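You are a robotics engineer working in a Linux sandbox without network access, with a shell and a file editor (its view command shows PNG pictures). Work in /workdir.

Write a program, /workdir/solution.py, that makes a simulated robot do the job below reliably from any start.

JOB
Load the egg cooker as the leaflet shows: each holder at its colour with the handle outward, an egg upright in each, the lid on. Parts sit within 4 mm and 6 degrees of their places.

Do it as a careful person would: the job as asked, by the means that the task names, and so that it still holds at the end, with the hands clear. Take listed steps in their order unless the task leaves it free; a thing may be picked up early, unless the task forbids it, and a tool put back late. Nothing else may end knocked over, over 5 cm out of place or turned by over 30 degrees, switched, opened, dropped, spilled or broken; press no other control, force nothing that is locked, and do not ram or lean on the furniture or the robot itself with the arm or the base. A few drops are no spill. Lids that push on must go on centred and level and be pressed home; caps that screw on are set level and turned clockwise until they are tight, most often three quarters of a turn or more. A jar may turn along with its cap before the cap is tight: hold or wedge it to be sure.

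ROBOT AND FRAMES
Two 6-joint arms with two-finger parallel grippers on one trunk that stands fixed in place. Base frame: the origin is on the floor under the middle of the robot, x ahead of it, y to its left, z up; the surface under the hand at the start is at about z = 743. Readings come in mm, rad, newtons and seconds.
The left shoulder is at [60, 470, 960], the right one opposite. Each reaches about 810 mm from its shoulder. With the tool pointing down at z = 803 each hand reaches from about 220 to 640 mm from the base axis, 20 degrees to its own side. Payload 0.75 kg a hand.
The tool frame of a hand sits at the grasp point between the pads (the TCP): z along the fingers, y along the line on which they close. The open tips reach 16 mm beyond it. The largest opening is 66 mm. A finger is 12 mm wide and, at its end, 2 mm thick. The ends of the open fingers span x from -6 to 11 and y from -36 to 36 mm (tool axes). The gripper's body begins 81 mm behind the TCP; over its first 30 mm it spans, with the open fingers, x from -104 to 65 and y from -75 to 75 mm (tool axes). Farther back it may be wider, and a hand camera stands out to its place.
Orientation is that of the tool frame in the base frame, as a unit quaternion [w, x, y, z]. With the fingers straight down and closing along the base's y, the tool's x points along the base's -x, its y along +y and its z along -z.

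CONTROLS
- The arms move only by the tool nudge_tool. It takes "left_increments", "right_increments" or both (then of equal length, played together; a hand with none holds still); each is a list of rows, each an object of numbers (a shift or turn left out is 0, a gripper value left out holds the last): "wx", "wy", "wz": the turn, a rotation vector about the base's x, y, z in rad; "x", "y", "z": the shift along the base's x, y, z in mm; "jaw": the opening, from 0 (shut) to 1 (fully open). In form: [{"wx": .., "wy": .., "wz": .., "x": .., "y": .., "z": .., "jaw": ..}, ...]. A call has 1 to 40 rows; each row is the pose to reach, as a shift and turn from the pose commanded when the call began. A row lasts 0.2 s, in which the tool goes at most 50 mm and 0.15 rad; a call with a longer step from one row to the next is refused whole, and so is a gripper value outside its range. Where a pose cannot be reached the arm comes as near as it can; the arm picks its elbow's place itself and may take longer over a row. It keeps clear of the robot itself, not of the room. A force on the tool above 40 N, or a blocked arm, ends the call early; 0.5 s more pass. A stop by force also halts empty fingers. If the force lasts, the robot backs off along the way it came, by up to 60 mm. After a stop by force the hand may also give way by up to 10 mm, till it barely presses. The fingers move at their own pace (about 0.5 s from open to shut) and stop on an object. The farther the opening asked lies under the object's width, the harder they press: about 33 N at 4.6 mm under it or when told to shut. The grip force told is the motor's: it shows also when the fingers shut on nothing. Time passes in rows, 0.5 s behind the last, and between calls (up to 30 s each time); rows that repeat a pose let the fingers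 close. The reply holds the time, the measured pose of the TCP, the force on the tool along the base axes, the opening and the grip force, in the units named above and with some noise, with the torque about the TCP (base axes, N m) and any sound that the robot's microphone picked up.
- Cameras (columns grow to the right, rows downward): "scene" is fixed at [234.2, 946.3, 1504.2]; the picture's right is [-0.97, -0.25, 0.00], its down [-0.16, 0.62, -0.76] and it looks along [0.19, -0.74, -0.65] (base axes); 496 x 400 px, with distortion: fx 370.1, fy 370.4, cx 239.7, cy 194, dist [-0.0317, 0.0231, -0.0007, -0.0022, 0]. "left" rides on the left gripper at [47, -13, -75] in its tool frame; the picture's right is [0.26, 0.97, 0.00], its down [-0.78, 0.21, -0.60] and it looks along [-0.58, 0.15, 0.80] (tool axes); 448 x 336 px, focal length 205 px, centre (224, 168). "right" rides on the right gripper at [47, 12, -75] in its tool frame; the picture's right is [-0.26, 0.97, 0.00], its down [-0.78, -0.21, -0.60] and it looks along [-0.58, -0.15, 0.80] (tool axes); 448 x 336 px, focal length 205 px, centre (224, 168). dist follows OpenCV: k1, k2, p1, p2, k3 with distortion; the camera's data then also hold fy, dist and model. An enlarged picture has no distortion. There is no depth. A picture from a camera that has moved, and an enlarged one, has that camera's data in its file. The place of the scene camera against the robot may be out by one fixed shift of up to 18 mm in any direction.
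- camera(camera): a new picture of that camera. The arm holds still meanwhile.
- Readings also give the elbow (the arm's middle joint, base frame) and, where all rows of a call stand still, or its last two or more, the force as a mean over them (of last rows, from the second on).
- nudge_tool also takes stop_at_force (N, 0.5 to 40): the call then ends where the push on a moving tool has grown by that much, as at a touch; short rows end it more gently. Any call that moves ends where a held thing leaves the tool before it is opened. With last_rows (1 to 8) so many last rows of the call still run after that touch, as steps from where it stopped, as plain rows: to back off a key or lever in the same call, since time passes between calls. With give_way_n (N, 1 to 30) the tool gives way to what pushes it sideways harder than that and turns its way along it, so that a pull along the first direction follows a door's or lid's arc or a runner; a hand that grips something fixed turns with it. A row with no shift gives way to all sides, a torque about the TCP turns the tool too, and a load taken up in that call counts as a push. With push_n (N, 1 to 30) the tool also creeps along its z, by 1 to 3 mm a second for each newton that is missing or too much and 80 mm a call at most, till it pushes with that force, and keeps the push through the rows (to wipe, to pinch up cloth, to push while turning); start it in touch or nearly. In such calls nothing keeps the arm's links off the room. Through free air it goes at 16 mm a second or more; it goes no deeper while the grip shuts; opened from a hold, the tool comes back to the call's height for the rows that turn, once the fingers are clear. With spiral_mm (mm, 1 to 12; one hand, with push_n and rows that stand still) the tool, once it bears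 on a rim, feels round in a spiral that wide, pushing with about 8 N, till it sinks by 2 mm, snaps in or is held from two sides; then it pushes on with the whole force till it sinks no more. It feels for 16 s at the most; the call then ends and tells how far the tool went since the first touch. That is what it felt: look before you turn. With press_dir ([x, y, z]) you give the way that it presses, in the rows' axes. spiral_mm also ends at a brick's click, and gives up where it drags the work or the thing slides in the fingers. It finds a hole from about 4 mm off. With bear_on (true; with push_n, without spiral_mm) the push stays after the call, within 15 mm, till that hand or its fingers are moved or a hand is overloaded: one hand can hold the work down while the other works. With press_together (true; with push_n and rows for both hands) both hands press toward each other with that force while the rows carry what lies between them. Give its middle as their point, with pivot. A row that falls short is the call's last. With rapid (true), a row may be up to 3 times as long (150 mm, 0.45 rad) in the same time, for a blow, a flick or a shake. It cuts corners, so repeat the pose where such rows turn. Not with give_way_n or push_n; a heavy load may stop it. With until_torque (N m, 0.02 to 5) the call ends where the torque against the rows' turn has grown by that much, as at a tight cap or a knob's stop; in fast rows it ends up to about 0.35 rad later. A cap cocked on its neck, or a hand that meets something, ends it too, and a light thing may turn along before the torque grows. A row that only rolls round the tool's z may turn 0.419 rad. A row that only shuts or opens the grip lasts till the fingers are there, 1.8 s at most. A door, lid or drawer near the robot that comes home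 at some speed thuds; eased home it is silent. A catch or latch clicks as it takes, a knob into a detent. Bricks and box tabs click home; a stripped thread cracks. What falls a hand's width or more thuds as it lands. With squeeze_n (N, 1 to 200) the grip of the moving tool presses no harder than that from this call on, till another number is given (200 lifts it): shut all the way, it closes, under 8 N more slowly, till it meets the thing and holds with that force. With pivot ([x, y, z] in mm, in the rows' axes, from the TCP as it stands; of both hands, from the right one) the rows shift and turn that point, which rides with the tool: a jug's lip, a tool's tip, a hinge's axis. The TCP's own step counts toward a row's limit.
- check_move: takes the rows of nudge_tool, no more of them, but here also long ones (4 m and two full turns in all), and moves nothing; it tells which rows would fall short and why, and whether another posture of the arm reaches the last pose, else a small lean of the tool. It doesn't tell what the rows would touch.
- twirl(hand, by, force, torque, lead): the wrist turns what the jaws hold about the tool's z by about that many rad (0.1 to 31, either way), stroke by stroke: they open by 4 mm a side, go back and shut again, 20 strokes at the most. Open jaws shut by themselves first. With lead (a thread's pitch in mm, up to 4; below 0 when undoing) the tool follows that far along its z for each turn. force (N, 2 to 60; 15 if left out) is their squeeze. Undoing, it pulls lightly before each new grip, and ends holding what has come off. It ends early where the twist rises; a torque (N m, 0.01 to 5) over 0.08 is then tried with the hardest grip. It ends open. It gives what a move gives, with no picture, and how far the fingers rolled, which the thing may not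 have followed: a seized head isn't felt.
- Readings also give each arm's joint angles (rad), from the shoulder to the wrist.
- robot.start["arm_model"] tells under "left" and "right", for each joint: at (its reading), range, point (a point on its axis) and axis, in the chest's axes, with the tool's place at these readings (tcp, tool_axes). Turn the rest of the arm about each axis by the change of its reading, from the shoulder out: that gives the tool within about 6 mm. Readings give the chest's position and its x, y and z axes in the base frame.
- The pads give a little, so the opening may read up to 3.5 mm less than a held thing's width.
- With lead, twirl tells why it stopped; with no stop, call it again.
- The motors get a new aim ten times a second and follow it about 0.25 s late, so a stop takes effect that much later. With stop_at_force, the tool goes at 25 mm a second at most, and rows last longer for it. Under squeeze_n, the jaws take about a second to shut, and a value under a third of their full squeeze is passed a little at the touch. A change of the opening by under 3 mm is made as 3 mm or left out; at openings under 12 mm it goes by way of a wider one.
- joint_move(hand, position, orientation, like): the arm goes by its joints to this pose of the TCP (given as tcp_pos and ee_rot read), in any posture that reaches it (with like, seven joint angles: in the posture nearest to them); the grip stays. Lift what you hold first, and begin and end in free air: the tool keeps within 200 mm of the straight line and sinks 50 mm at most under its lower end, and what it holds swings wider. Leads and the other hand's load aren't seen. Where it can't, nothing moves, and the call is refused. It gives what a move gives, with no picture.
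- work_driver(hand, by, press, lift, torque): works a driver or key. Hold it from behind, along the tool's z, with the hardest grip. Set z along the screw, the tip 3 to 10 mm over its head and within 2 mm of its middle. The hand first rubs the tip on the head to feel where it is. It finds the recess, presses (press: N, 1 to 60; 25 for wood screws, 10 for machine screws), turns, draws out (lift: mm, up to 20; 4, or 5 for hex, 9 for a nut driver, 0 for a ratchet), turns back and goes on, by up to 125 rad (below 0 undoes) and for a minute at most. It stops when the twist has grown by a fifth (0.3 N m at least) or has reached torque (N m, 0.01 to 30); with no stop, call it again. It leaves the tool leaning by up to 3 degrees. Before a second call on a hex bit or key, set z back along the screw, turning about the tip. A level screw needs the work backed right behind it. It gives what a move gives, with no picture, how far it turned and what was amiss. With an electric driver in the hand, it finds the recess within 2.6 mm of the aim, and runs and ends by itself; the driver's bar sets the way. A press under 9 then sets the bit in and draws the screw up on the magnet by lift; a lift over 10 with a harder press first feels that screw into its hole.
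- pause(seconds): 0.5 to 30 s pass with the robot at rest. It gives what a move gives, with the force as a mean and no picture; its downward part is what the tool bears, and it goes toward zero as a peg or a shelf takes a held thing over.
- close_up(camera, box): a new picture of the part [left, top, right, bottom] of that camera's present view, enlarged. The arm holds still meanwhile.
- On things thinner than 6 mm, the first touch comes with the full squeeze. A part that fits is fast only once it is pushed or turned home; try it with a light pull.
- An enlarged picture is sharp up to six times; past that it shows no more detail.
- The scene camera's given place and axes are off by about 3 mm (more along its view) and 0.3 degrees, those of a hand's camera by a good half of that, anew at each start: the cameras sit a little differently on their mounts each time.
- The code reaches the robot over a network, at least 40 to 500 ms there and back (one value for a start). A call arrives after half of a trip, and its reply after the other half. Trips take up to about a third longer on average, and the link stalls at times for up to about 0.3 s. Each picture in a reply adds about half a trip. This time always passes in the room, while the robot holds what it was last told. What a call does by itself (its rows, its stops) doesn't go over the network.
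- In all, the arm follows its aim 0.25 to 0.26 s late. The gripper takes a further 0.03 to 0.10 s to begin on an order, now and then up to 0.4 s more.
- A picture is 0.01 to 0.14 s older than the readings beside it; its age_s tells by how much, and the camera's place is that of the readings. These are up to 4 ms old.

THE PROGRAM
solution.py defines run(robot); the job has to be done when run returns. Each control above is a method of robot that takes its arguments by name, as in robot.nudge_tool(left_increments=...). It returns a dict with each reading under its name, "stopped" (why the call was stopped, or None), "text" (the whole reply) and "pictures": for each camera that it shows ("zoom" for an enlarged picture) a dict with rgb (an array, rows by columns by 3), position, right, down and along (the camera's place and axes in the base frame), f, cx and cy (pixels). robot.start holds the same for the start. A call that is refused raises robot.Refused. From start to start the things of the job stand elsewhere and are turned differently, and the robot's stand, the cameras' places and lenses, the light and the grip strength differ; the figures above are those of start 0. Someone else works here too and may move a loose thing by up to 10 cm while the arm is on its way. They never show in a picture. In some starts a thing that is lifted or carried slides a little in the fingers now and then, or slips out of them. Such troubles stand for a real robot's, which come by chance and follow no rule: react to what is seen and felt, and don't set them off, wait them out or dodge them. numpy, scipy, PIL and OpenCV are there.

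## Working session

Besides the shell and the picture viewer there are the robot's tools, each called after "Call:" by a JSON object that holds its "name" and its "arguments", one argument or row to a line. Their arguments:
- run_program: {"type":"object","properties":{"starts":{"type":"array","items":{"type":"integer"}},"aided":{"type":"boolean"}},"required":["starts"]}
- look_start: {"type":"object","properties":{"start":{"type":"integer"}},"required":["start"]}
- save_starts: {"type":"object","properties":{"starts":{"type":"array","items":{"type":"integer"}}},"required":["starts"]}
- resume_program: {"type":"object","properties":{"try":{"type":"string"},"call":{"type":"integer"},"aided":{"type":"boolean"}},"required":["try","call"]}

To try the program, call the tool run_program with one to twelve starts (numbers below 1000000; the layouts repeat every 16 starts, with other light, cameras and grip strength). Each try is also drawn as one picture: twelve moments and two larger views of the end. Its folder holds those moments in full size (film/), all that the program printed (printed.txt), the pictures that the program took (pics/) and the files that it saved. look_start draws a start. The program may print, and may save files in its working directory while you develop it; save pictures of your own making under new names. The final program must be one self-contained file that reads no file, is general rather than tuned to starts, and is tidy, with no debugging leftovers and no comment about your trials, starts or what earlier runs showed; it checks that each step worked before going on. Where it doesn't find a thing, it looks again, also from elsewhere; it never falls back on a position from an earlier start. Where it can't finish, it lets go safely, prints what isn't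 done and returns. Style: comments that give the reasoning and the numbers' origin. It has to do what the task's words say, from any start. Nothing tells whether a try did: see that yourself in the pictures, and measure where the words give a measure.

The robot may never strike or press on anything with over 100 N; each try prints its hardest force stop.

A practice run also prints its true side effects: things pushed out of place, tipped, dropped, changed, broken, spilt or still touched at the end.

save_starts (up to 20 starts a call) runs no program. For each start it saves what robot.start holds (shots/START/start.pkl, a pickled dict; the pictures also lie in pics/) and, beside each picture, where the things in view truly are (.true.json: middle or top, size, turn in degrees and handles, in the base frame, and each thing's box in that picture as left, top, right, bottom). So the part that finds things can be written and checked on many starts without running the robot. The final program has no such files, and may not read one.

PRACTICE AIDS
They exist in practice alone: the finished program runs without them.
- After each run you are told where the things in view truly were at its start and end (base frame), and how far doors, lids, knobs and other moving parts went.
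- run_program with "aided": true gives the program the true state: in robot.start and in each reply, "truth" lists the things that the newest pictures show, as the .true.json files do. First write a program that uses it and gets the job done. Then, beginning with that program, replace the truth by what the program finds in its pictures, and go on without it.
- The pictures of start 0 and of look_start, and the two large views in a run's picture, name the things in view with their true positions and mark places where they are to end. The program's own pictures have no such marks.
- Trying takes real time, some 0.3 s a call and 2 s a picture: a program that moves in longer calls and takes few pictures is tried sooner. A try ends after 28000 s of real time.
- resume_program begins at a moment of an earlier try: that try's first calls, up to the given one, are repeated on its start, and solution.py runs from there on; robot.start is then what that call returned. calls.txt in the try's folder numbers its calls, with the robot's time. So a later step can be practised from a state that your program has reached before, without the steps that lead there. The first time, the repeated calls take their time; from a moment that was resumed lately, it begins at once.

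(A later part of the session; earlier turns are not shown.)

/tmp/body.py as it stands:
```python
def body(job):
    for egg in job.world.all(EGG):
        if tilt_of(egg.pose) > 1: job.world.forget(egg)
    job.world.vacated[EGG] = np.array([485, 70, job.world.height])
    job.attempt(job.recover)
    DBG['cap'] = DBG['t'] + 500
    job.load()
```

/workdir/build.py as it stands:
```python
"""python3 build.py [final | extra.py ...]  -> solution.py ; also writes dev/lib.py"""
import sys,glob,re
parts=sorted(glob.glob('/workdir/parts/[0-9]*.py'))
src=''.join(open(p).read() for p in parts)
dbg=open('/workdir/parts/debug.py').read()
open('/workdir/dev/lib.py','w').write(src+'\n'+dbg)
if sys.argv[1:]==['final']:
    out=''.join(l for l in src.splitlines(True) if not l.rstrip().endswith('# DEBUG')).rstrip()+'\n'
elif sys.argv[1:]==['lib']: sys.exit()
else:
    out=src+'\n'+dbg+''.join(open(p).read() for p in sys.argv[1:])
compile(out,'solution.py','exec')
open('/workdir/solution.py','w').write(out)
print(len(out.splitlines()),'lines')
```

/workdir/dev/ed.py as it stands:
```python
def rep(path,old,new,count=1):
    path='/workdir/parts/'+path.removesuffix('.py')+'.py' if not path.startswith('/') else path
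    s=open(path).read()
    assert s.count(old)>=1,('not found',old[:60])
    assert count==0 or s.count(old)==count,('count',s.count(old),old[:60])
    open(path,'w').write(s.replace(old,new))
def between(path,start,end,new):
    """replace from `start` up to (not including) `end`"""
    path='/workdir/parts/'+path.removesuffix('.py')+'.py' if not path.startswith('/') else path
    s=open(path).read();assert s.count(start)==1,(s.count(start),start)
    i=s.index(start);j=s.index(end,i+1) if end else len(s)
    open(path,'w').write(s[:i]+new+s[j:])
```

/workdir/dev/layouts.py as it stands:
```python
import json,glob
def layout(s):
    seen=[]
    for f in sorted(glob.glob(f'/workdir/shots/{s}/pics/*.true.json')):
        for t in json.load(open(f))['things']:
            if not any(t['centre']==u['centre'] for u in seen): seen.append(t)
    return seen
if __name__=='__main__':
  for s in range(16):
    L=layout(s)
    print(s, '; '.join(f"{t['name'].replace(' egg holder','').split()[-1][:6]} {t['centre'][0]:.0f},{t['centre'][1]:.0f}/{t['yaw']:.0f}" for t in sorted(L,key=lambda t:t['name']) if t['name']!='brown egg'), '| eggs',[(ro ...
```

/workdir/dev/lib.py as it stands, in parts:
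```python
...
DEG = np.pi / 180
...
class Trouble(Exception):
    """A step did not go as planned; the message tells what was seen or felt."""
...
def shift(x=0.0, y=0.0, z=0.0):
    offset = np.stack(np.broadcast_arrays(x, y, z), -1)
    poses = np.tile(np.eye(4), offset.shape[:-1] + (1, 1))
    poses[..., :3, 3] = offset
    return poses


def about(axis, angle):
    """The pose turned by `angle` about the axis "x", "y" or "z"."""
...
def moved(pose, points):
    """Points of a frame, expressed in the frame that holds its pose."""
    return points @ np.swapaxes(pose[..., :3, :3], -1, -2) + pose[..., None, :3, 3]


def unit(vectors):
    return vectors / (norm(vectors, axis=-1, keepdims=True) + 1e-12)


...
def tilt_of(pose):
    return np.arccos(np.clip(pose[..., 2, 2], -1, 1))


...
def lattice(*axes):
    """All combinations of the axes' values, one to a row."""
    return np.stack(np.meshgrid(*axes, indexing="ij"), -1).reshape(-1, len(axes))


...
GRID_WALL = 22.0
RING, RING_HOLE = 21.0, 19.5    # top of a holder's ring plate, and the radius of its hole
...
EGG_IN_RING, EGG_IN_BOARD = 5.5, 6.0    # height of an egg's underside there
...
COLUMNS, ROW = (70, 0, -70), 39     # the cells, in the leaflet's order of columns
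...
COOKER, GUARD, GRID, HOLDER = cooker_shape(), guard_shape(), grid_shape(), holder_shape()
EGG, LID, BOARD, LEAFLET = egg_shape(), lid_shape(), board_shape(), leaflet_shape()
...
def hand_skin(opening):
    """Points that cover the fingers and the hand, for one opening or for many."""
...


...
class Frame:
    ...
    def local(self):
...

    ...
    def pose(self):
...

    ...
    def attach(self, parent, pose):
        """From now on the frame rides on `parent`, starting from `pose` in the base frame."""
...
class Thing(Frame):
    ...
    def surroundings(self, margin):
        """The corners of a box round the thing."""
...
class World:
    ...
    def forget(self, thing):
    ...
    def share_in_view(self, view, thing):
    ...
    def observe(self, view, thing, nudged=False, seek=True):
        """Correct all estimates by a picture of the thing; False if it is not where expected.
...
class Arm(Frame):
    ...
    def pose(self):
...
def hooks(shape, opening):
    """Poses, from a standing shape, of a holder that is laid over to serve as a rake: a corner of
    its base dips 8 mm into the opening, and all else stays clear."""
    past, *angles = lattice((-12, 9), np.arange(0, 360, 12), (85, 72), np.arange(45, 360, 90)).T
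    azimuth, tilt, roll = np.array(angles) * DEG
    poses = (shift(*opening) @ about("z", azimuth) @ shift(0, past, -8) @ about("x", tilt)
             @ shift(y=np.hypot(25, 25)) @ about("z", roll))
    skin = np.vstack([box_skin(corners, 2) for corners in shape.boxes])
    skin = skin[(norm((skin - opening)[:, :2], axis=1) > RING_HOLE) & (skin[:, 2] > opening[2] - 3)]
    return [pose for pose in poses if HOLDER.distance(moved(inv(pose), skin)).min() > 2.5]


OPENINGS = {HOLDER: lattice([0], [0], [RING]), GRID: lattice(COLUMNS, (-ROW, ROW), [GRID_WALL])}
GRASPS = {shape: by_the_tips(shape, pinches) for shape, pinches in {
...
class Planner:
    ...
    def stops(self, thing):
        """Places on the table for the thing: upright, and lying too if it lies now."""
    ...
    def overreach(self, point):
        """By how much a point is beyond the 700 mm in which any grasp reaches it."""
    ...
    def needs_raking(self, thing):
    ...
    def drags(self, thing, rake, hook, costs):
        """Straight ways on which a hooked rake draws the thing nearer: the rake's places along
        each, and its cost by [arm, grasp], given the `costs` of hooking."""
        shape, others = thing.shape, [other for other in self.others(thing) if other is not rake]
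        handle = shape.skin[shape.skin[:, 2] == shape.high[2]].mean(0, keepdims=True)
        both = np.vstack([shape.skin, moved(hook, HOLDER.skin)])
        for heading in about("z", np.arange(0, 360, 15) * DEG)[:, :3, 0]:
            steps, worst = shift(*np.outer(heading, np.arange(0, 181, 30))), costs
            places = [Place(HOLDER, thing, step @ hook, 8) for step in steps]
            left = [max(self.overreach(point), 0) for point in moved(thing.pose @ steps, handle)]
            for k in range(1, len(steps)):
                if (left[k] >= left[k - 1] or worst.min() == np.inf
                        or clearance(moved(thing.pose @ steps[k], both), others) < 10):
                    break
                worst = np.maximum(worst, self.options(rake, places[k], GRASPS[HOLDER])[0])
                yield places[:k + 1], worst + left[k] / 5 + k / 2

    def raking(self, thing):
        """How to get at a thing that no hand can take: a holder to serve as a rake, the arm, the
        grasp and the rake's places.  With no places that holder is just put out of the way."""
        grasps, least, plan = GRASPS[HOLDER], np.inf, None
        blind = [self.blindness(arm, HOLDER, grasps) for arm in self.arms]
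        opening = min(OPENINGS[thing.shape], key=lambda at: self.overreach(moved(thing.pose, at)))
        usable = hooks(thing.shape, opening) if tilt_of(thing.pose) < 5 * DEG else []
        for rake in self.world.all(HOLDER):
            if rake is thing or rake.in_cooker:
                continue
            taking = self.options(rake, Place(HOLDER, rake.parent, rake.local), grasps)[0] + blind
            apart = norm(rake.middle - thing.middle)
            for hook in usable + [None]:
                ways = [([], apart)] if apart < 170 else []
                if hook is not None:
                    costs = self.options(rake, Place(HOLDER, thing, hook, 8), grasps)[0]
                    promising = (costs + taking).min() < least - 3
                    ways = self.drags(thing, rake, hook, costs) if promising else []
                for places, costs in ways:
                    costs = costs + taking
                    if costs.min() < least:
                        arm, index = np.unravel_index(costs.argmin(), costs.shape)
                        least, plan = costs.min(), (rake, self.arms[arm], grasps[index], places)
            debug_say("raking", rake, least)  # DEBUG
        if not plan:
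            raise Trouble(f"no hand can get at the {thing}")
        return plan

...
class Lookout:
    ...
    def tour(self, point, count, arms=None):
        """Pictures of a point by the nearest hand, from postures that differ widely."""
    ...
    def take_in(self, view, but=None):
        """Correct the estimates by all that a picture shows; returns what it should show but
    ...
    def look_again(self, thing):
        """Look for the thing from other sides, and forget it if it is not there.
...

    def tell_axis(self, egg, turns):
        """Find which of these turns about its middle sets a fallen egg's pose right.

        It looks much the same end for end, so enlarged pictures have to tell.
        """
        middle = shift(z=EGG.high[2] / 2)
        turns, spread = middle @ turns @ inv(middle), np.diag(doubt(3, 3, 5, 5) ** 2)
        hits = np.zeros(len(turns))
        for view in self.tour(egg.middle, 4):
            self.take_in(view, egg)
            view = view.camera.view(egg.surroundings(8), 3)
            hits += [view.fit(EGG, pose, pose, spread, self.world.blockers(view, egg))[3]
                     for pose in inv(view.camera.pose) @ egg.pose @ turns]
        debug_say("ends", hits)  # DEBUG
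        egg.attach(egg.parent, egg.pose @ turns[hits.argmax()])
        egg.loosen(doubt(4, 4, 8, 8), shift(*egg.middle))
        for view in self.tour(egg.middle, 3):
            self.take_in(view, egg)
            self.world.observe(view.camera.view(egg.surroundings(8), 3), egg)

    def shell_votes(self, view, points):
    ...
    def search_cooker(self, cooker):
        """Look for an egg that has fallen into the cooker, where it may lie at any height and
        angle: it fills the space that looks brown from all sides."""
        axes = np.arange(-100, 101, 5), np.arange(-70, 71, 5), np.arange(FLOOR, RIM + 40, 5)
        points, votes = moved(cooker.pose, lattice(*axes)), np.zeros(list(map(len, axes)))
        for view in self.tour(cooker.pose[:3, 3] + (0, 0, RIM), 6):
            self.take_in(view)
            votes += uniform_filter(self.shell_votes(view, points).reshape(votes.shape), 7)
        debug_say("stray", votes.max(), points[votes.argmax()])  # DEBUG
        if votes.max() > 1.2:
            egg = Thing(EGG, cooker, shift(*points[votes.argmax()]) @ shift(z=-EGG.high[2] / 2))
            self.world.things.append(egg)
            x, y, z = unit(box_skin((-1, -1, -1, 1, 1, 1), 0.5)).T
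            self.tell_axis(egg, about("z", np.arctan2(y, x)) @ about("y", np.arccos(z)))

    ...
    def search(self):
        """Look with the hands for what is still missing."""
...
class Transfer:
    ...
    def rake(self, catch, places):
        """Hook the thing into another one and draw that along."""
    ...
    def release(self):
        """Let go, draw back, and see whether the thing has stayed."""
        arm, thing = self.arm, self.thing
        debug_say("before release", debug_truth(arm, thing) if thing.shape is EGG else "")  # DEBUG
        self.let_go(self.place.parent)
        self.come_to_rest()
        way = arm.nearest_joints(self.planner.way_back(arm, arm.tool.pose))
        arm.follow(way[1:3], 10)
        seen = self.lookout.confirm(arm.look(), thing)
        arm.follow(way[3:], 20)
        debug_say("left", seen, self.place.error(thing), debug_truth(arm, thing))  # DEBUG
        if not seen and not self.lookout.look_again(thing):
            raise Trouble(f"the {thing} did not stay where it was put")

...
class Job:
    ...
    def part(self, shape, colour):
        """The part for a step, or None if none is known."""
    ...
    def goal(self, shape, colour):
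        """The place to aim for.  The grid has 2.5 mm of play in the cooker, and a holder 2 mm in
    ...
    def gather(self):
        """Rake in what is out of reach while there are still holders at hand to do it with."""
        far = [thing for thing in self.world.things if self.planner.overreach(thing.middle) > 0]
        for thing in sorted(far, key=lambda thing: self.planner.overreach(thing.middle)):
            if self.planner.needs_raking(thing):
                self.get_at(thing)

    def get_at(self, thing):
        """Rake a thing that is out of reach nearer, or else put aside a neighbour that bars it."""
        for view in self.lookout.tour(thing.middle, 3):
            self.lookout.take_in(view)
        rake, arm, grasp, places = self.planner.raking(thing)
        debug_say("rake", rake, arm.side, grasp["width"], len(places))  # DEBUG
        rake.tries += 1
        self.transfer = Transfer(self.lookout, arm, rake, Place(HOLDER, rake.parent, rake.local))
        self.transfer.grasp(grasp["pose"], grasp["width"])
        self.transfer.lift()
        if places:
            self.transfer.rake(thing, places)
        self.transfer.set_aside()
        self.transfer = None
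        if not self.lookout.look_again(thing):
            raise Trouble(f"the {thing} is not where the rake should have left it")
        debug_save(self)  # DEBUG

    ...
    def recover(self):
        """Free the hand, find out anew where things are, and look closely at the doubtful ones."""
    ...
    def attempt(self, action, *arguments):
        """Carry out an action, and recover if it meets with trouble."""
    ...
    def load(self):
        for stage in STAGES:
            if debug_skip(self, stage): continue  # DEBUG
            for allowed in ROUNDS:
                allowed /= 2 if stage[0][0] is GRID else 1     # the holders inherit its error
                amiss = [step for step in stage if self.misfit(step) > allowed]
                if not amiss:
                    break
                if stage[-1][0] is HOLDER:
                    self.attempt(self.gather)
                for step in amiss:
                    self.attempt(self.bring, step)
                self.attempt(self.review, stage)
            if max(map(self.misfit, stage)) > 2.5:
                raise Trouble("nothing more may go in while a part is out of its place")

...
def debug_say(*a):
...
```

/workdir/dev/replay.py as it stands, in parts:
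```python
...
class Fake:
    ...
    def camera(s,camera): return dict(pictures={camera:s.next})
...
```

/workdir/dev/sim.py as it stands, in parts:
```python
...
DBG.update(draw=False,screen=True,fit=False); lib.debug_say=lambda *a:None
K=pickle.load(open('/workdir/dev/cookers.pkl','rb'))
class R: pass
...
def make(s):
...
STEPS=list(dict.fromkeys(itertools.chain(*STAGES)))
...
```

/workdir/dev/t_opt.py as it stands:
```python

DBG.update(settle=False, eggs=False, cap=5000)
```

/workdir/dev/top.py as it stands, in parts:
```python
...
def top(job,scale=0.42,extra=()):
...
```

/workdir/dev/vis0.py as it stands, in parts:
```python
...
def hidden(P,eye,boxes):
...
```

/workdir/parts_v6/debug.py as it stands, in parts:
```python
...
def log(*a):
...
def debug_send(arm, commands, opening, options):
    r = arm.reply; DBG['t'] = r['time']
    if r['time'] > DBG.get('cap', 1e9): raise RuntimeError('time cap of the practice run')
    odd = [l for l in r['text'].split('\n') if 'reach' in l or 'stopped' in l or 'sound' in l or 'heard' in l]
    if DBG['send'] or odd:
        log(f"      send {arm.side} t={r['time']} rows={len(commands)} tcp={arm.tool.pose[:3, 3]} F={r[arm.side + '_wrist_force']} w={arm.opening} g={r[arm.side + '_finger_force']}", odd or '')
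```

```bash
cd /workdir && grep -v "fit#\| down \|hover\|press\|bend\|before rel\|saved\|put costs\|in hand" runs/040_start15/log.txt | head -36 | cut -c1-200
```

```text
[2206] stray 2.206997084548105 [495.7  91.7 824.9]
[2253] ends [ 63.  58.  70.  75.  76.  51.  45.  45.  60.  71.  43.  31.  24.  40.  52.  36.  26.  35.  34.  44.  29.  24.  36.  40.  40.  62.  59.  89.  90.  78.  55.  92.  46.
  74.  42.  59.  42.  43.  38.  52.  55.  66.  79.  90.  93.  69.  63.  62.  55.  71.  56.  67.  76.  70.  73.  91.  88.  62.  64.  69.  58.  46.  53.  44.  56.  45.
  72.  57.  83. 101. 106.  97.  80.  50.  48.  42.  43.  36.  48.  37.  36.  36.  36.  66.  71.  27.  33.  35.  75.  75.  49.  34.  39.  99.  76.  65.  64.  41.]
[2348] plan egg take [4.2 inf] leave [4.6 inf] -> left 9.5 goal lean/roll [-23.4 -12. ] w 42.91 tips [-1.2  0.6 30.2] 1
[2377] closed 42.0 [ 0.8  0.4 -0.8 -0.2 -0.   0.4] est [567.3  15.1 822.7] tilt 5.8 truth [([565.0, 17.0, 821.0], 6, -73.0)]
[2392] left True [ 0.1  0.3  0.9  1.1  0.4 -0. ] est [568.4  14.9 822.1] tilt 1.2 truth [([565.0, 16.0, 820.0], 1, -58.0)]
[2392] misfit the egg for the black mark 0.25 [ 0.1  0.3  0.9  1.1  0.4 -0. ]
[2392] plan egg take [ 7. inf] leave [3.7 inf] -> left 21.3 [335.  149.5] lean/roll [-56.6  24. ] w 43.0 tips [-3.7 -0.7 27. ] 66
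[2442] closed 44.1 [-1.2  1.7  2.4  0.4 -0.2 -0.1] est [492.2  88.9 824.6] tilt 84.4 truth [([489.0, 89.0, 823.0], 85, -22.0)]
[2462] left True [-2.6  0.3 -0.6  0.2  0.  -0. ] est [334.7 177.7 767.6] tilt 90.0 truth [([332.0, 177.0, 766.0], 89, 0.0)]
[2462] plan egg take [0.3 inf] leave [3.8 inf] -> left 8.9 [335. 210.] lean/roll [30.  0.] w 43.0 tips [-2.5  0.  20.2] 66
[2500] closed 41.8 [1.2 0.  0.3 0.1 0.2 0. ] est [334.7 178.  766.5] tilt 90.4 truth [([333.0, 177.0, 766.0], 89, 0.0)]
[2525] left True [-1.2  0.2  0.1 -0.4 -0.   0. ] est [333.8 210.2 774.4] tilt 0.4 truth [([331.0, 210.0, 772.0], 1, -82.0)]
[2525] plan egg take [0.  1.1] leave [3.8 inf] -> left 5.6 goal lean/roll [-24.  -3.] w 42.5725 tips [-1.2  0.1 30.2] 1
[2551] closed 41.6 [ 1.6  0.5  0.1 -0.2  0.7  0.1] est [333.8 209.7 774.6] tilt 0.4 truth [([331.0, 211.0, 773.0], 2, -83.0)]
[2576] left True [-0.   0.3  0.7  0.7  0.8 -0. ] est [570.1 155.9 822.6] tilt 1.3 truth [([567.0, 156.0, 820.0], 0, -23.0)]
[2576] misfit the egg for the blue mark 0.19 [-0.   0.3  0.7  0.7  0.8 -0. ]
[2576] plan egg take [inf 0.6] leave [13.4  inf] -> right 21.3 [245.  30.] lean/roll [6. 0.] w 43.0 tips [-0.2  0.  23.5] 6
[2612] closed 41.6 [ 0.9  0.  -1.7  0.1 -0.1 -0.3] est [ 602.7 -386.5  775.8] tilt 0.0 truth [([599.0, -385.0, 779.0], 0, -92.0)]
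[2647] left True [ 0.4 -1.2  0.1 -0.2 -0.4 -0. ] est [245.4  28.8 774.5] tilt 0.5 truth [([243.0, 29.0, 772.0], 1, -83.0)]
[2647] plan egg take [0.  0.1] leave [13.6  inf] -> left 17.0 goal lean/roll [-5.5 24. ] w 44.44 tips [-0.2 -0.6 27.4] 1
[2692] closed 43.3 [ 1.5 -0.2 -0.1  0.1  0.4 -0.1] est [245.7  28.8 774.6] tilt 0.1 truth [([243.0, 31.0, 772.0], 3, -83.0)]
[2720] left True [ 0.1  0.3  0.6  0.6  1.7 -0. ] est [491.3  16.7 821.7] tilt 1.5 truth [([488.0, 18.0, 820.0], 4, -98.0)]
[2720] misfit the egg for the green mark 0.29 [ 0.1  0.3  0.6  0.6  1.7 -0. ]
[2720] plan egg take [inf 0.5] leave [1.6 inf] -> right 5.5 [290.  75.] lean/roll [-30.   0.] w 43.0 tips [ 2.5  0.  20.2] 2
[2754] closed 41.6 [ 0.9 -0.6 -0.2  0.2  0.3 -0.1] est [ 714.9 -322.6  773.1] tilt 0.0 truth [([711.0, -323.0, 773.0], 0, -101.0)]
[2782] left True [-1.2 -1.3  0.1  0.1 -0.   0. ] est [288.8  73.7 774.5] tilt 0.1 truth [([286.0, 74.0, 772.0], 1, -61.0)]
[2782] plan egg take [0.  0.2] leave [1.4 inf] -> left 2.0 goal lean/roll [-0. -6.] w 43.0 tips [ 0.  -0.2 23.5] 1
[2815] closed 41.8 [1.1 0.1 0.  0.  0.4 0.1] est [289.   74.1 774.6] tilt 0.6 truth [([285.0, 74.0, 772.0], 1, -61.0)]
[2844] left True [-0.1 -0.3  0.4  1.  -0.2  0. ] est [492.1  86.4 821.8] tilt 1.0 truth [([488.0, 87.0, 820.0], 1, -117.0)]
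[2844] misfit the egg for the yellow mark 0.17 [-0.1 -0.3  0.4  1.  -0.2  0. ]
[2844] plan egg take [0.1 0. ] leave [9.2 inf] -> left 13.8 goal lean/roll [ -5.9 -12. ] w 43.36 tips [-0.2  0.3 27.5] 6
```

```bash
cd /workdir && sed -i "s/    if r\['time'\] > DBG.get('cap', 1e9): raise RuntimeError('time cap of the practice run')/    if r['time'] > DBG.get('cap', 1e9):\n        DBG['cap'] = 1e9; raise RuntimeError('time cap of the practice run')/" parts/debug.py && sed -i 's/+ 500/+ 330/' /tmp/body.py && python3 dev/mkresume.py runs/036_start18 18 /tmp/body.py && cat > dev/brief.sh <<'E'
#!/bin/bash
grep -v "fit#\| down \|hover\|press\|bend\|before rel\|saved\|put costs\|in hand\|review\|closed" $1/log.txt | cut -c1-${2:-170}
E
chmod +x dev/brief.sh
```

```text
2391 lines
1263 2234.4 s camera
1264 2236.7 s nudge_tool
1265 2236.9 s camera
```

Call:
{"name": "resume_program", "arguments": {
  "try": "036_start18",
  "call": 1265,
  "aided": true
}}

```text
start 18: the program ran to its end; ended at 2860 s after 288 calls; force stops 0; side effects: none; picture: runs/041_start18/film.png
truly, at the start (base frame, mm): element guard middle [362.0, 441.0, 763.0], turned 1.0 degrees; holder grid middle [782.0, 425.0, 772.0], turned -94.0 degrees; red egg holder middle [611.0, -190.0, 803.0], turned 75.0 degrees; brown egg middle [520.0, -278.0, 781.0], turned -94.0 degrees; yellow egg holder middle [397.0, 9.0, 803.0], turned 114.0 degrees; brown egg middle [515.0, -343.0, 781.0], turned -94.0 degrees; green egg holder middle [621.0, -105.0, 803.0], turned 97.0 degrees; brown egg middle [586.0, -282.0, 781.0], turned -94.0 degrees; blue egg holder middle [426.0, -223.0, 803.0], turned -109.0 degrees; brown egg middle [581.0, -348.0, 781.0], turned -94.0 degrees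; white egg holder middle [494.0, -35.0, 803.0], turned -95.0 degrees; brown egg middle [773.0, -265.0, 775.0], turned -6.0 degrees; black egg holder middle [474.0, -136.0, 803.0], turned -48.0 degrees; brown egg middle [778.0, -331.0, 775.0], turned 101.0 degrees; cooker lid middle [741.0, 623.0, 762.0], turned 7.0 degrees
truly, at the end (base frame, mm): element guard middle [554.0, 144.0, 793.0], turned 88.0 degrees; holder grid middle [552.0, 144.0, 814.0], turned 88.0 degrees; red egg holder middle [511.0, 216.0, 845.0], turned 88.0 degrees; brown egg middle [591.0, 142.0, 822.0], turned -47.0 degrees; yellow egg holder middle [509.0, 145.0, 845.0], turned 88.0 degrees; brown egg middle [589.0, 72.0, 822.0], turned -79.0 degrees; green egg holder middle [508.0, 76.0, 845.0], turned 88.0 degrees; brown egg middle [305.0, -1.0, 775.0], turned -92.0 degrees; blue egg holder middle [598.0, 212.0, 845.0], turned -92.0 degrees; brown egg middle [593.0, 212.0, 822.0], turned 10.0 degrees; white egg holder middle [596.0, 142.0, 845.0], turned -92.0 degrees; brown egg middle [773.0, -265.0, 775.0], turned -6.0 degrees; black egg holder middle [593.0, 71.0, 845.0], turned -92.0 degrees; brown egg middle [397.0, -107.0, 768.0], turned 142.0 degrees; cooker lid middle [741.0, 623.0, 762.0], turned 7.0 degrees
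Trouble: the fingers shut to 0.0 mm instead of on the egg
Not done: time cap of the practice run
Not in place: the egg for the green mark, the egg for the yellow mark, the egg for the red mark, the lid
END offset [-1.3 -0.4 -0.2] guard:2.0/0 grid:0.4/0 holder:1.1/0,0.0/0,0.6/0,2.6/0,1.0/0,0.9/0 egg:0.6/2,0.2/1,0.6/1 lid:
```

```bash
cd /workdir && grep -v "fit#\| down \|hover\|press\|bend\|before rel\|saved\|put costs\|review" runs/041_start18/log.txt | head -30 | cut -c1-190
```

```text
[0] forget egg [ 675.8 -260.6  772.2]
[2343] stray 1.3265306122448979 [523.4 144.6 831.2]
[2387] ends [48. 45. 44. 49. 46. 53. 55. 56. 47. 40. 40. 49. 44. 55. 50. 49. 54. 54. 53. 52. 47. 48. 47. 48. 47. 51. 50. 47. 51. 42. 44. 51. 40. 55. 49. 43. 54. 39. 36. 52. 42. 47.
 45. 31. 34. 37. 51. 53. 37. 52. 54. 42. 52. 38. 40. 46. 46. 50. 46. 49. 45. 39. 46. 47. 49. 72. 45. 37. 57. 49. 48. 45. 39. 46. 46. 43. 44. 58. 37. 40. 59. 56. 56. 56.
 54. 57. 64. 55. 54. 50. 48. 41. 43. 45. 53. 45. 41. 49.]
[2517] plan egg take [0.8 inf] leave [3.5 inf] -> left 5.1 goal lean/roll [-24.   0.] w 42.55 tips [-1.2  0.  30.2] 1
[2555] closed 41.3 [ 1.2  0.2  1.1 -0.2  0.3 -0.1] est [517.8 144.5 825.6] tilt 21.2 truth [([517.0, 145.0, 823.0], 20, -15.0)]
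[2559] in hand True 41.3 [ 0.7 -0.2  0.5 -0.3 -0.6 -0.4] 
[2562] in hand True 41.3 [ 1.3 -0.1 -0.1  0.  -1.1 -0.4] est [587.6 210.6 954.4] tilt 0.3 truth [([587.0, 211.0, 953.0], 2, 10.0)]
[2566] in hand True 41.3 [ 1.5 -0.  -0.1  0.2 -1.4 -0.5] est [593.  212.8 838.4] tilt 0.1 truth [([592.0, 213.0, 836.0], 1, 10.0)]
[2579] left True [-0.2  0.4  0.7  1.   0.  -0. ] est [594.4 211.8 824. ] tilt 1.1 truth [([593.0, 212.0, 822.0], 1, 10.0)]
[2579] misfit the egg for the blue mark 0.21 [-0.2  0.4  0.7  1.   0.  -0. ]
[2579] plan egg take [inf  1.] leave [11.7  inf] -> right 19.7 [410. -60.] lean/roll [-48.   0.] w 43.0 tips [ 3.7  0.  21.2] 6
[2619] closed 41.3 [ 5.3 -0.2  1.1 -0.   0.6 -0.2] est [ 777.3 -333.   775.7] tilt 0.0 truth [([778.0, -331.0, 775.0], 1, 101.0)]
[2624] in hand True 41.3 [ 2.7 -0.   4.4 -0.3 -0.6 -0.2] 
[2629] in hand True 37.4 [ 4.3 -0.2 11.5 -0.6 10.9 -0.3] est [417.3 -55.  959.2] tilt 11.6 truth [([418.0, -55.0, 958.0], 3, 111.0)]
[2642] in hand True 37.0 [ 3.8 -0.1 11.4 -0.5 11.7 -0.2] est [408.  -59.9 783.1] tilt 0.9 truth [([409.0, -57.0, 782.0], 9, -173.0)]
[2653] left False [-1.3 -0.3  0.   0.   0.   0. ] est [408.7 -60.3 775.5] tilt 0.0 truth []
[2660] plan egg take [0.4 0. ] leave [12.3  inf] -> left 16.3 goal lean/roll [-5.6 21. ] w 44.1025 tips [-0.2 -0.5 27.4] 6
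[2706] closed 0.0 [ 2.5  1.5 -2.9 -0.1  0.3 -0.1] est [411.9 -86.8 775.2] tilt 2.4 truth [([395.0, -110.0, 768.0], 98, 139.0)]
[2706] TROUBLE the fingers shut to 0.0 mm instead of on the egg
[2724] absent egg 1.0 1614
[2740] absent egg 1.0 330
[2774] absent egg 1.0 340
[2774] forget egg [ 397.4 -103.2  746.2]
[2774] found egg [ 396.2 -107.7  767.3] 90
[2846] ends [217. 130.]
```

```bash
cd /workdir && grep "bend" runs/041_start18/log.txt | cut -c1-120; grep -h -A1 "bend" runs/03[3-6]*/log.txt | grep -v "^--" | paste - - | python3 -c "
import sys,re,numpy as np
R=[]
for l in sys.stdin:
    m=re.search(r'bend (\d+) at grasp \[(.*?)\].*closed ([\d.]+) \[(.*?)\]',l)
    if m: R.append([float(m[1]),float(m[3]),*map(float,m[2].split()[:3]),*map(float,m[4].split()[:3])])
R=np.array(R);E=R[(R[:,1]>36)&(R[:,1]<46)]
print(len(E));np.set_printoptions(suppress=True);print(E[np.hypot(E[:,5],E[:,7])>3])
"; grep -c "left False" runs/03[3-6]*/log.txt | tr '\n' ' ' | sed 's/runs\///g;s/\/log.txt//g'
```

```text
[2551] bend 80 at grasp [ 0.7  0.3  1.1 -0.2  0.2  0. ]
[2615] bend 63 at grasp [ 0.9 -0.2  0.   0.1  0.2 -0.1]
[2701] bend 42 at grasp [ 0.3  0.3 -0.6 -0.1  0.1  0.1]
243
[[71.  41.5  0.4 -0.1 -0.2  3.3 -0.6 -2.6]
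 [76.  41.6  1.7  0.4 -1.7 -5.3  0.4  0.9]
 [48.  43.2  0.2  0.4 -0.4 -2.4  0.3 -2.2]
 [67.  41.4  2.8  0.5 -4.8  3.9  1.3 -5.7]
 [75.  39.  -0.3  0.3 -1.8 -1.4  0.8 -4.2]
 [67.  41.4 -0.5  0.1  0.6  4.   1.2 -1.4]
 [56.  41.4  1.5 -0.3  0.4 -4.3  0.8 -1.4]]
033_start11:0 033_start15:0 033_start17:0 033_start18:0 033_start20:0 033_start22:0 033_start24:0 033_start28:0 033_start29:0 033_start3:1 034_start15:0 034_start23:0 034_start500007:0 034_start7:2 036_start15:1 036_start18:1 036_start23:0 036_start40000:0 036_start40001:0 036_start40004:3 036_start40006:0 036_start40009:1 036_start40010:0 036_start500007:2 
```

```bash
cd /workdir && export OMP_NUM_THREADS=1 && cat > /tmp/e4.py <<'E'
import sys; sys.path.insert(0,'/workdir/dev')
from ed import *
rep('7_look','''        It looks much the same end for end, so enlarged pictures have to tell.
''','''        It looks much the same end for end, so enlarged pictures have to tell.  If they show no egg
        at all, it is forgotten.
''')
rep('7_look','''        for view in self.tour(egg.middle, 4):
            self.take_in(view, egg)
            view = view.camera.view(egg.surroundings(8), 3)
            hits +=''','''        for view in self.close_ups(egg):
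            hits +=''')
rep('7_look','''        debug_say("ends", hits)  # DEBUG''','''        debug_say("ends", np.sort(hits)[::-1][:6])  # DEBUG''')
rep('7_look','''        for view in self.tour(egg.middle, 3):
            self.take_in(view, egg)
            self.world.observe(view.camera.view(egg.surroundings(8), 3), egg)
''','''        if not sum(self.world.observe(view, egg) for view in self.close_ups(egg)):
            self.world.forget(egg)
''')
rep('7_look','''    def tell_axis(''','''    def close_ups(self, thing):
        """Enlarged pictures of a thing, from four sides on which little of it is hidden."""
        def plain(view):
            self.take_in(view, thing)
            return self.world.share_in_view(view, thing) > 0.4
        for view in itertools.islice(filter(plain, self.tour(thing.middle, 9)), 4):
            yield view.camera.view(thing.surroundings(8), 3)

    def tell_axis(''')
rep('7_look','if votes.max() > 1.2:','if votes.max() > 0.8:   # one clear view is worth 1, but the walls hide much')
rep('8_transfer','''        if not seen and not self.lookout.look_again(thing):
            raise''','''        if not seen and thing.shape is EGG and not thing.in_cooker:
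            self.world.forget(thing)    # if it lies, it would pass for upright from some sides
            raise Trouble("the egg may have fallen over")
        if not seen and not self.lookout.look_again(thing):
            raise''')
E
python3 /tmp/e4.py && python3 build.py lib && cd dev && (timeout 560 python3 sim.py 60001 60009 3 & timeout 560 python3 sim.py 70001 0 15; wait)
```

```text
70001 L0>0 L0>0 R0L0>2w12 NOWAY R0L0>0w12 L1>0w12 L0>0w12 R2L0>0w12 R0L0>4(r3,z6) R0L0>1 R0L0>4(r-3,z6) R1L0>4(r-15,z3) R3L0>1 R19L0>4(r15,z3) L0>0
60001 L0>0 L0>0 R0L0>2w12 NOWAY R0L0>0w12 L1>0w12 L0>0w12 R2L0>0w12 R0L0>4(r3,z6) R0L0>1 R0L0>4(r-15,z3) R1L0>4(r-15,z3) R3L0>1 R19L0>4(r15,z3) L0>0
60009 L0>0 L0>0 R0L0>2w12 R2L0>0w12 R0L0>0w12 R0>0w18 L0>0w12 NOWAY R0L0>4(r3,z6) R0L0>1 R0[16s]L0>4(r-3,z6) R0L0>4(r-15,z3) R0L0>1 R1L0>4(r15,z3) L0>0
0 L0>0 L0>0 R0L0>4w12 R4L0>1w12 R0L0>0w12 R0>0w12 L0>0w12 R0L0>0w12 R0L0>4(r3,z6) R0L0>1 R0L0>4(r-3,z6) R0L0>4(r-15,z3) R1L0>1 R2L0>4(r15,z3) L0>0
15 L0>0 L2>0 R0L0>7w18 R8L0>3w18 R0L0>2w18 R1>0w18 L0>0w12 R0L0>0w12 R0L0>5(r-12,z3) R0L0>1 R0L0>4(r12,z3) R0L0>12(r24,z3) R0L0>2 R0L0>9(r6,z6) L0>0
3 L0>0 L0>0 R0L0>7w12 R1L0>3w12 R0L0>1w12 R0>0w12 R0>0w18 R0L0>0w12 R0L0>6(r-15,z6) R0L0>2 R0L0>4(r12,z3) R0L0>15(r27,z3) R0L0>2 R0L0>9(r6,z6) L0>0
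```

```bash
cd /workdir && export OMP_NUM_THREADS=1 && cat > /tmp/e5.py <<'E'
import sys; sys.path.insert(0,'/workdir/dev')
from ed import *
rep('6_plan','''    its base dips 8 mm into the opening, and all else stays clear."""
''','''    its base dips 8 mm into the opening, and all else stays clear.  Behind an egg, which has no
    opening, its ring comes down like a scoop: 7 mm clear of it and 4 mm above the table."""
    if shape is EGG:
        azimuth, tilt = lattice(np.arange(0, 360, 15), (60, 70)).T * DEG
        return (about("z", azimuth) @ shift(0, 28.5, 4 + RING * np.cos(tilt)) @ about("x", tilt)
                @ shift(0, 25, -RING))
''')
rep('6_plan','''OPENINGS = {HOLDER: lattice([0], [0], [RING]), GRID: lattice(COLUMNS, (-ROW, ROW), [GRID_WALL])}''',
'''OPENINGS = {HOLDER: lattice([0], [0], [RING]), GRID: lattice(COLUMNS, (-ROW, ROW), [GRID_WALL]),
            EGG: np.zeros((1, 3))}''')
rep('6_plan','''            steps, worst = shift(*np.outer(heading''','''            if shape is EGG and heading @ unit(hook[:3, 2] * (1, 1, 0)) < 0.95:
                continue
            steps, worst = shift(*np.outer(heading''')
rep('6_plan','for hook in usable + [None]:','for hook in [*usable, None]:')
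rep('6_plan','ways = [([], apart)] if apart < 170 else []','ways = [([], apart)] if apart < 170 else []')
rep('9_job','''        """Rake in what is out of reach while there are still holders at hand to do it with."""
        far = [thing for thing in self.world.things if self.planner.overreach(thing.middle) > 0]
        for thing in sorted(far, key=lambda thing: self.planner.overreach(thing.middle)):
            if self.planner.needs_raking(thing):
                self.get_at(thing)
''','''        """Rake in what is out of reach while there are still holders at hand to do it with.

        An egg within 770 mm is only barred by its neighbours, and those will go before it.
        """
        far = {thing: self.planner.overreach(thing.middle) - 70 * (thing.shape is EGG)
               for thing in self.world.things}
        for thing in sorted(far, key=far.get):
            if far[thing] > 0 and thing in self.world.things and self.planner.needs_raking(thing):
                self.attempt(self.get_at, thing)
''')
rep('9_job','self.attempt(self.gather)','self.gather()')
rep('9_job','''        if not self.lookout.look_again(thing):
            raise Trouble(f"the {thing} is not where the rake''','''        if places and thing.shape is EGG:   # it falls over when the rake leaves it
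            self.world.forget(thing)
            self.recover()
        elif not self.lookout.look_again(thing):
            raise Trouble(f"the {thing} is not where the rake''')
E
python3 /tmp/e5.py && python3 build.py lib && cat > dev/gath.py <<'E'
from top import *
ims=[]
for s in map(int,sys.argv[2:]):
    job=make(s);P=job.planner;w=job.world;extra=[]
    for st in STEPS[:int(sys.argv[1])]:
        th=job.part(*st);g=job.goal(*st);th.attach(g.parent,g.pose)
    far={t:P.overreach(t.middle)-70*(t.shape is EGG) for t in w.things}
    for t in sorted(far,key=far.get):
        if far[t]>0 and P.needs_raking(t):
            t0=time.time()
            try: rake,arm,g,places=P.raking(t)
            except Trouble as e: print(s,t,round(far[t]),e);continue
            print(s,t,round(far[t]),'by',rake,arm.side,g['width'],len(places),f'{time.time()-t0:.0f}s',flush=True)
            if places:
                for p in (places[0],places[-1]): extra+=[moved(p.pose,HOLDER.skin),moved(p.pose@g['pose'],hand_skin(12.))]
                t.attach(w.table,places[-1].pose@inv(places[0].local));print('    now',round(P.overreach(t.middle)),P.needs_raking(t))
            st=next(P.stops(rake));rake.attach(w.table,st.pose)
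    cv2.imwrite(f'/tmp/top{s}.png',top(job,extra=extra))
E
cd dev && (timeout 560 python3 gath.py 2 50002 60001 60009 & timeout 560 python3 gath.py 2 500007 50048; wait)
```

```text
500007 egg 38 by blue holder right 12.0 6 3s
50002 egg 22 by yellow holder right 12.0 4 4s
    now -3 False
500007 white holder 100 by green holder left 18.0 2 4s
    now 6 False
50002 egg 27 by yellow holder right 12.0 5 3s
    now -13 False
60001 egg 7 by blue holder right 12.0 2 3s
    now 85 True
50048 egg 38 by black holder right 18.0 5 4s
    now 5 False
50048 red holder 81 by blue holder right 12.0 5 6s
    now 25 False
50048 white holder 98 by red holder right 12.0 5 7s
    now -15 False
50048 egg 102 no hand can get at the egg
    now 67 False
60001 white holder 63 by green holder right 18.0 4 21s
    now -24 False
60009 red holder 72 by green holder right 18.0 4 9s
    now -16 False
```

```bash
cd /workdir && export OMP_NUM_THREADS=1 && cat > /tmp/e6.py <<'E'
import sys; sys.path.insert(0,'/workdir/dev')
from ed import *
rep('9_job','An egg within 770 mm','An egg within 780 mm')
rep('9_job','- 70 * (thing.shape is EGG)','- 80 * (thing.shape is EGG)')
rep('6_plan','''        usable = hooks(thing.shape, opening) if tilt_of(thing.pose) < 5 * DEG else []
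''','''        on_bare_table = tilt_of(thing.pose) < 5 * DEG and thing.local[2, 3] < EGG_IN_BOARD / 2
        usable = hooks(thing.shape, opening) if on_bare_table else []
''')
E
python3 /tmp/e6.py && python3 build.py lib && sed -i 's/cap=5000/cap=6000/' dev/t_opt.py && python3 build.py dev/t_opt.py && python3 -c "
import cv2,numpy as np
cv2.imwrite('/tmp/top.png',np.hstack([cv2.imread(f'/tmp/top{s}.png')[:260,150:] for s in (50002,500007)]))"
```

```text
2401 lines
```

View /tmp/top.png

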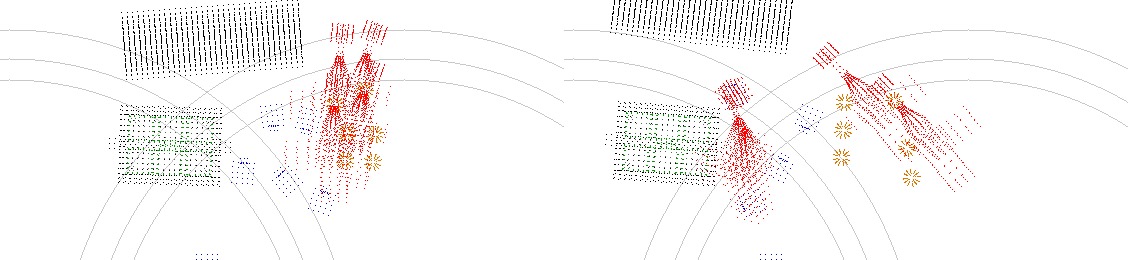

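Call:
{"name": "run_program", "arguments": {
  "starts": [50002,500007,60001,60009],
  "aided": true
}}

```text
start 50002: the program ran to its end; ended at 1693 s after 720 calls; force stops 0; side effects: none; picture: runs/042_start50002/film.png
truly, at the start (base frame, mm): element guard middle [410.0, 389.0, 765.0], turned 1.0 degrees; holder grid middle [830.0, 373.0, 774.0], turned -94.0 degrees; red egg holder middle [660.0, -241.0, 805.0], turned 75.0 degrees; brown egg middle [568.0, -329.0, 783.0], turned -94.0 degrees; yellow egg holder middle [446.0, -43.0, 805.0], turned 114.0 degrees; brown egg middle [564.0, -395.0, 783.0], turned -94.0 degrees; green egg holder middle [669.0, -156.0, 805.0], turned 97.0 degrees; brown egg middle [634.0, -334.0, 783.0], turned -94.0 degrees; blue egg holder middle [474.0, -275.0, 805.0], turned -109.0 degrees; brown egg middle [630.0, -400.0, 783.0], turned -94.0 degrees; white egg holder middle [543.0, -86.0, 805.0], turned -95.0 degrees; brown egg middle [821.0, -317.0, 777.0], turned -6.0 degrees; black egg holder middle [522.0, -188.0, 805.0], turned -48.0 degrees; brown egg middle [826.0, -382.0, 777.0], turned 101.0 degrees; cooker lid middle [789.0, 571.0, 764.0], turned 7.0 degrees
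truly, at the end (base frame, mm): element guard middle [602.0, 93.0, 795.0], turned 88.0 degrees; holder grid middle [500.0, 477.0, 774.0], turned -30.0 degrees; red egg holder middle [660.0, -241.0, 805.0], turned 75.0 degrees; brown egg middle [568.0, -329.0, 783.0], turned -94.0 degrees; yellow egg holder middle [323.0, 3.0, 805.0], turned 0.0 degrees; brown egg middle [564.0, -395.0, 783.0], turned -94.0 degrees; green egg holder middle [669.0, -156.0, 805.0], turned 97.0 degrees; brown egg middle [634.0, -334.0, 783.0], turned -94.0 degrees; blue egg holder middle [474.0, -275.0, 805.0], turned -109.0 degrees; brown egg middle [630.0, -400.0, 783.0], turned -94.0 degrees; white egg holder middle [543.0, -86.0, 805.0], turned -95.0 degrees; brown egg middle [821.0, -317.0, 777.0], turned -6.0 degrees; black egg holder middle [522.0, -188.0, 805.0], turned -48.0 degrees; brown egg middle [826.0, -382.0, 777.0], turned 101.0 degrees; cooker lid middle [789.0, 571.0, 764.0], turned 7.0 degrees
Trouble: the holder grid is not where the rake should have left it
Trouble: the holder grid did not stay where it was put
Trouble: the holder grid is not found
Trouble: the holder grid is not found
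Trouble: the holder grid is not found
Trouble: the holder grid is not found
Trouble: the holder grid is not found
Trouble: the holder grid is not found
Giving up: nothing more may go in while a part is out of its place
Not in place: the holder grid, the holder for the black mark, the holder for the white mark, the holder for the blue mark, the holder for the green mark, the holder for the yellow mark, the holder for the red mark, the egg for the black mark, the egg for the white mark, the egg for the blue mark, the egg for the green mark, the egg for the yellow mark, the egg for the red mark, the lid
END offset [ 2.5 -1.5 -0.1] guard:0.0/0 grid: holder: egg: lid:

start 500007: the program ran to its end; ended at 4198 s after 2278 calls; force stops 0; side effects: none; picture: runs/042_start500007/film.png
truly, at the start (base frame, mm): element guard middle [433.0, 506.0, 767.0], turned 128.0 degrees; holder grid middle [815.0, 517.0, 776.0], turned -91.0 degrees; red egg holder middle [664.0, -88.0, 807.0], turned 68.0 degrees; brown egg middle [575.0, -168.0, 784.0], turned -93.0 degrees; yellow egg holder middle [465.0, 49.0, 807.0], turned 20.0 degrees; brown egg middle [527.0, -335.0, 778.0], turned 171.0 degrees; green egg holder middle [572.0, 75.0, 807.0], turned 85.0 degrees; brown egg middle [640.0, -172.0, 784.0], turned -93.0 degrees; blue egg holder middle [406.0, -34.0, 807.0], turned 173.0 degrees; brown egg middle [597.0, -324.0, 778.0], turned -124.0 degrees; white egg holder middle [754.0, 103.0, 807.0], turned -74.0 degrees; brown egg middle [706.0, -175.0, 784.0], turned -93.0 degrees; black egg holder middle [553.0, -20.0, 807.0], turned -117.0 degrees; brown egg middle [785.0, -164.0, 778.0], turned 15.0 degrees; cooker lid middle [577.0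, 767.0, 766.0], turned 51.0 degrees
truly, at the end (base frame, mm): holder grid middle [598.0, 253.0, 818.0], turned -94.0 degrees; red egg holder middle [560.0, 327.0, 849.0], turned 87.0 degrees; brown egg middle [641.0, 320.0, 826.0], turned 16.0 degrees; yellow egg holder middle [554.0, 255.0, 849.0], turned 86.0 degrees; brown egg middle [633.0, 180.0, 826.0], turned -155.0 degrees; green egg holder middle [551.0, 187.0, 849.0], turned 86.0 degrees; brown egg middle [556.0, 187.0, 826.0], turned -90.0 degrees; blue egg holder middle [646.0, 320.0, 849.0], turned -93.0 degrees; brown egg middle [636.0, 251.0, 826.0], turned -70.0 degrees; white egg holder middle [641.0, 251.0, 849.0], turned -94.0 degrees; brown egg middle [559.0, 255.0, 825.0], turned -155.0 degrees; black egg holder middle [638.0, 179.0, 849.0], turned -94.0 degrees; brown egg middle [860.0, -306.0, 771.0], turned -81.0 degrees; cooker lid middle [577.0, 767.0, 766.0], turned 51.0 degrees
Trouble: the fingers shut to 0.0 mm instead of on the element guard
Trouble: no hand can get at the egg
Trouble: no hand can get at the egg
Trouble: no hand can get at the egg
Trouble: no hand can get at the egg
Trouble: no hand can get at the egg
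Trouble: no hand can get at the egg
Trouble: no hand can get at the egg
Trouble: no hand can get at the egg
Trouble: no hand can get at the egg
Giving up: nothing more may go in while a part is out of its place
Not in place: the egg for the red mark, the lid
END offset [-3.5  2.4  0.1] guard: grid:0.1/0 holder:1.4/0,1.2/0,0.2/0,1.8/0,0.5/0,2.4/0 egg:0.7/1,1.0/0,0.4/1,2.0/1,1.0/0 lid:

start 60001: the program ran to its end; ended at 2027 s after 1198 calls; force stops 0; side effects: none; picture: runs/042_start60001/film.png
truly, at the start (base frame, mm): element guard middle [338.0, 428.0, 760.0], turned 134.0 degrees; holder grid middle [605.0, 483.0, 769.0], turned 104.0 degrees; red egg holder middle [713.0, -118.0, 800.0], turned 98.0 degrees; brown egg middle [630.0, -219.0, 777.0], turned -79.0 degrees; yellow egg holder middle [450.0, -3.0, 800.0], turned 84.0 degrees; brown egg middle [642.0, -284.0, 777.0], turned -79.0 degrees; green egg holder middle [564.0, -61.0, 800.0], turned 105.0 degrees; brown egg middle [694.0, -206.0, 777.0], turned -79.0 degrees; blue egg holder middle [498.0, -199.0, 800.0], turned -79.0 degrees; brown egg middle [636.0, -374.0, 771.0], turned -138.0 degrees; white egg holder middle [637.0, -1.0, 800.0], turned -101.0 degrees; brown egg middle [759.0, -193.0, 777.0], turned -79.0 degrees; black egg holder middle [364.0, -90.0, 800.0], turned 52.0 degrees; brown egg middle [772.0, -258.0, 777.0], turned -79.0 degrees; cooker lid middle [351.0, 679.0, 759.0], turned -9.0 degrees
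truly, at the end (base frame, mm): element guard middle [522.0, 183.0, 790.0], turned 104.0 degrees; holder grid middle [520.0, 183.0, 811.0], turned 104.0 degrees; red egg holder middle [461.0, 242.0, 842.0], turned 103.0 degrees; brown egg middle [541.0, 262.0, 819.0], turned 104.0 degrees; yellow egg holder middle [479.0, 173.0, 842.0], turned 104.0 degrees; brown egg middle [559.0, 192.0, 819.0], turned 44.0 degrees; green egg holder middle [495.0, 106.0, 842.0], turned 104.0 degrees; brown egg middle [499.0, 107.0, 819.0], turned -36.0 degrees; blue egg holder middle [546.0, 263.0, 842.0], turned -76.0 degrees; brown egg middle [574.0, 124.0, 819.0], turned -95.0 degrees; white egg holder middle [563.0, 193.0, 842.0], turned -76.0 degrees; brown egg middle [466.0, 243.0, 819.0], turned -176.0 degrees; black egg holder middle [578.0, 125.0, 842.0], turned -77.0 degrees; brown egg middle [483.0, 174.0, 819.0], turned -114.0 degrees; cooker lid middle [521.0, 183.0, 863.0], turned -77.0 degrees
The egg cooker is loaded.
END offset [-0.4 -1.1  0.9] guard:2.0/0 grid:0.1/0 holder:1.2/0,0.2/0,1.9/0,1.9/0,1.6/0,1.1/0 egg:0.4/1,0.9/1,2.0/2,1.2/2,0.8/1,0.9/0 lid:0.7/0

start 60009: the program ran to its end; ended at 1972 s after 1202 calls; force stops 0; side effects: none; picture: runs/042_start60009/film.png
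truly, at the start (base frame, mm): element guard middle [330.0, 353.0, 755.0], turned -97.0 degrees; holder grid middle [543.0, 386.0, 764.0], turned 110.0 degrees; red egg holder middle [692.0, -60.0, 795.0], turned -57.0 degrees; brown egg middle [542.0, -336.0, 773.0], turned -68.0 degrees; yellow egg holder middle [348.0, 18.0, 795.0], turned 30.0 degrees; brown egg middle [567.0, -397.0, 773.0], turned -68.0 degrees; green egg holder middle [551.0, -132.0, 795.0], turned 128.0 degrees; brown egg middle [603.0, -311.0, 773.0], turned -68.0 degrees; blue egg holder middle [560.0, -211.0, 795.0], turned -84.0 degrees; brown egg middle [628.0, -372.0, 773.0], turned -68.0 degrees; white egg holder middle [603.0, -39.0, 795.0], turned -77.0 degrees; brown egg middle [752.0, -249.0, 767.0], turned 106.0 degrees; black egg holder middle [337.0, -111.0, 795.0], turned -149.0 degrees; brown egg middle [689.0, -347.0, 773.0], turned -68.0 degrees; cooker lid middle [465.0, 625.0, 754.0], turned 99.0 degrees
truly, at the end (base frame, mm): element guard middle [502.0, 116.0, 785.0], turned -78.0 degrees; holder grid middle [501.0, 116.0, 806.0], turned 103.0 degrees; red egg holder middle [443.0, 173.0, 837.0], turned 102.0 degrees; brown egg middle [554.0, 56.0, 814.0], turned -16.0 degrees; yellow egg holder middle [459.0, 106.0, 837.0], turned 102.0 degrees; brown egg middle [538.0, 123.0, 814.0], turned -1.0 degrees; green egg holder middle [476.0, 37.0, 837.0], turned 103.0 degrees; brown egg middle [524.0, 192.0, 814.0], turned 41.0 degrees; blue egg holder middle [529.0, 193.0, 837.0], turned -77.0 degrees; brown egg middle [480.0, 38.0, 814.0], turned -97.0 degrees; white egg holder middle [543.0, 124.0, 837.0], turned -77.0 degrees; brown egg middle [448.0, 174.0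, 814.0], turned 15.0 degrees; black egg holder middle [559.0, 57.0, 837.0], turned -78.0 degrees; brown egg middle [464.0, 107.0, 814.0], turned -151.0 degrees; cooker lid middle [502.0, 116.0, 858.0], turned 102.0 degrees
Trouble: the holder grid is no longer where it was
The egg cooker is loaded.
END offset [-1.9 -3.1 -0.5] guard:1.1/0 grid:0.8/0 holder:0.7/0,1.4/0,0.1/0,2.6/0,0.8/0,1.0/0 egg:0.8/1,1.4/0,0.1/2,1.8/1,0.9/1,1.1/0 lid:1.1/0
```

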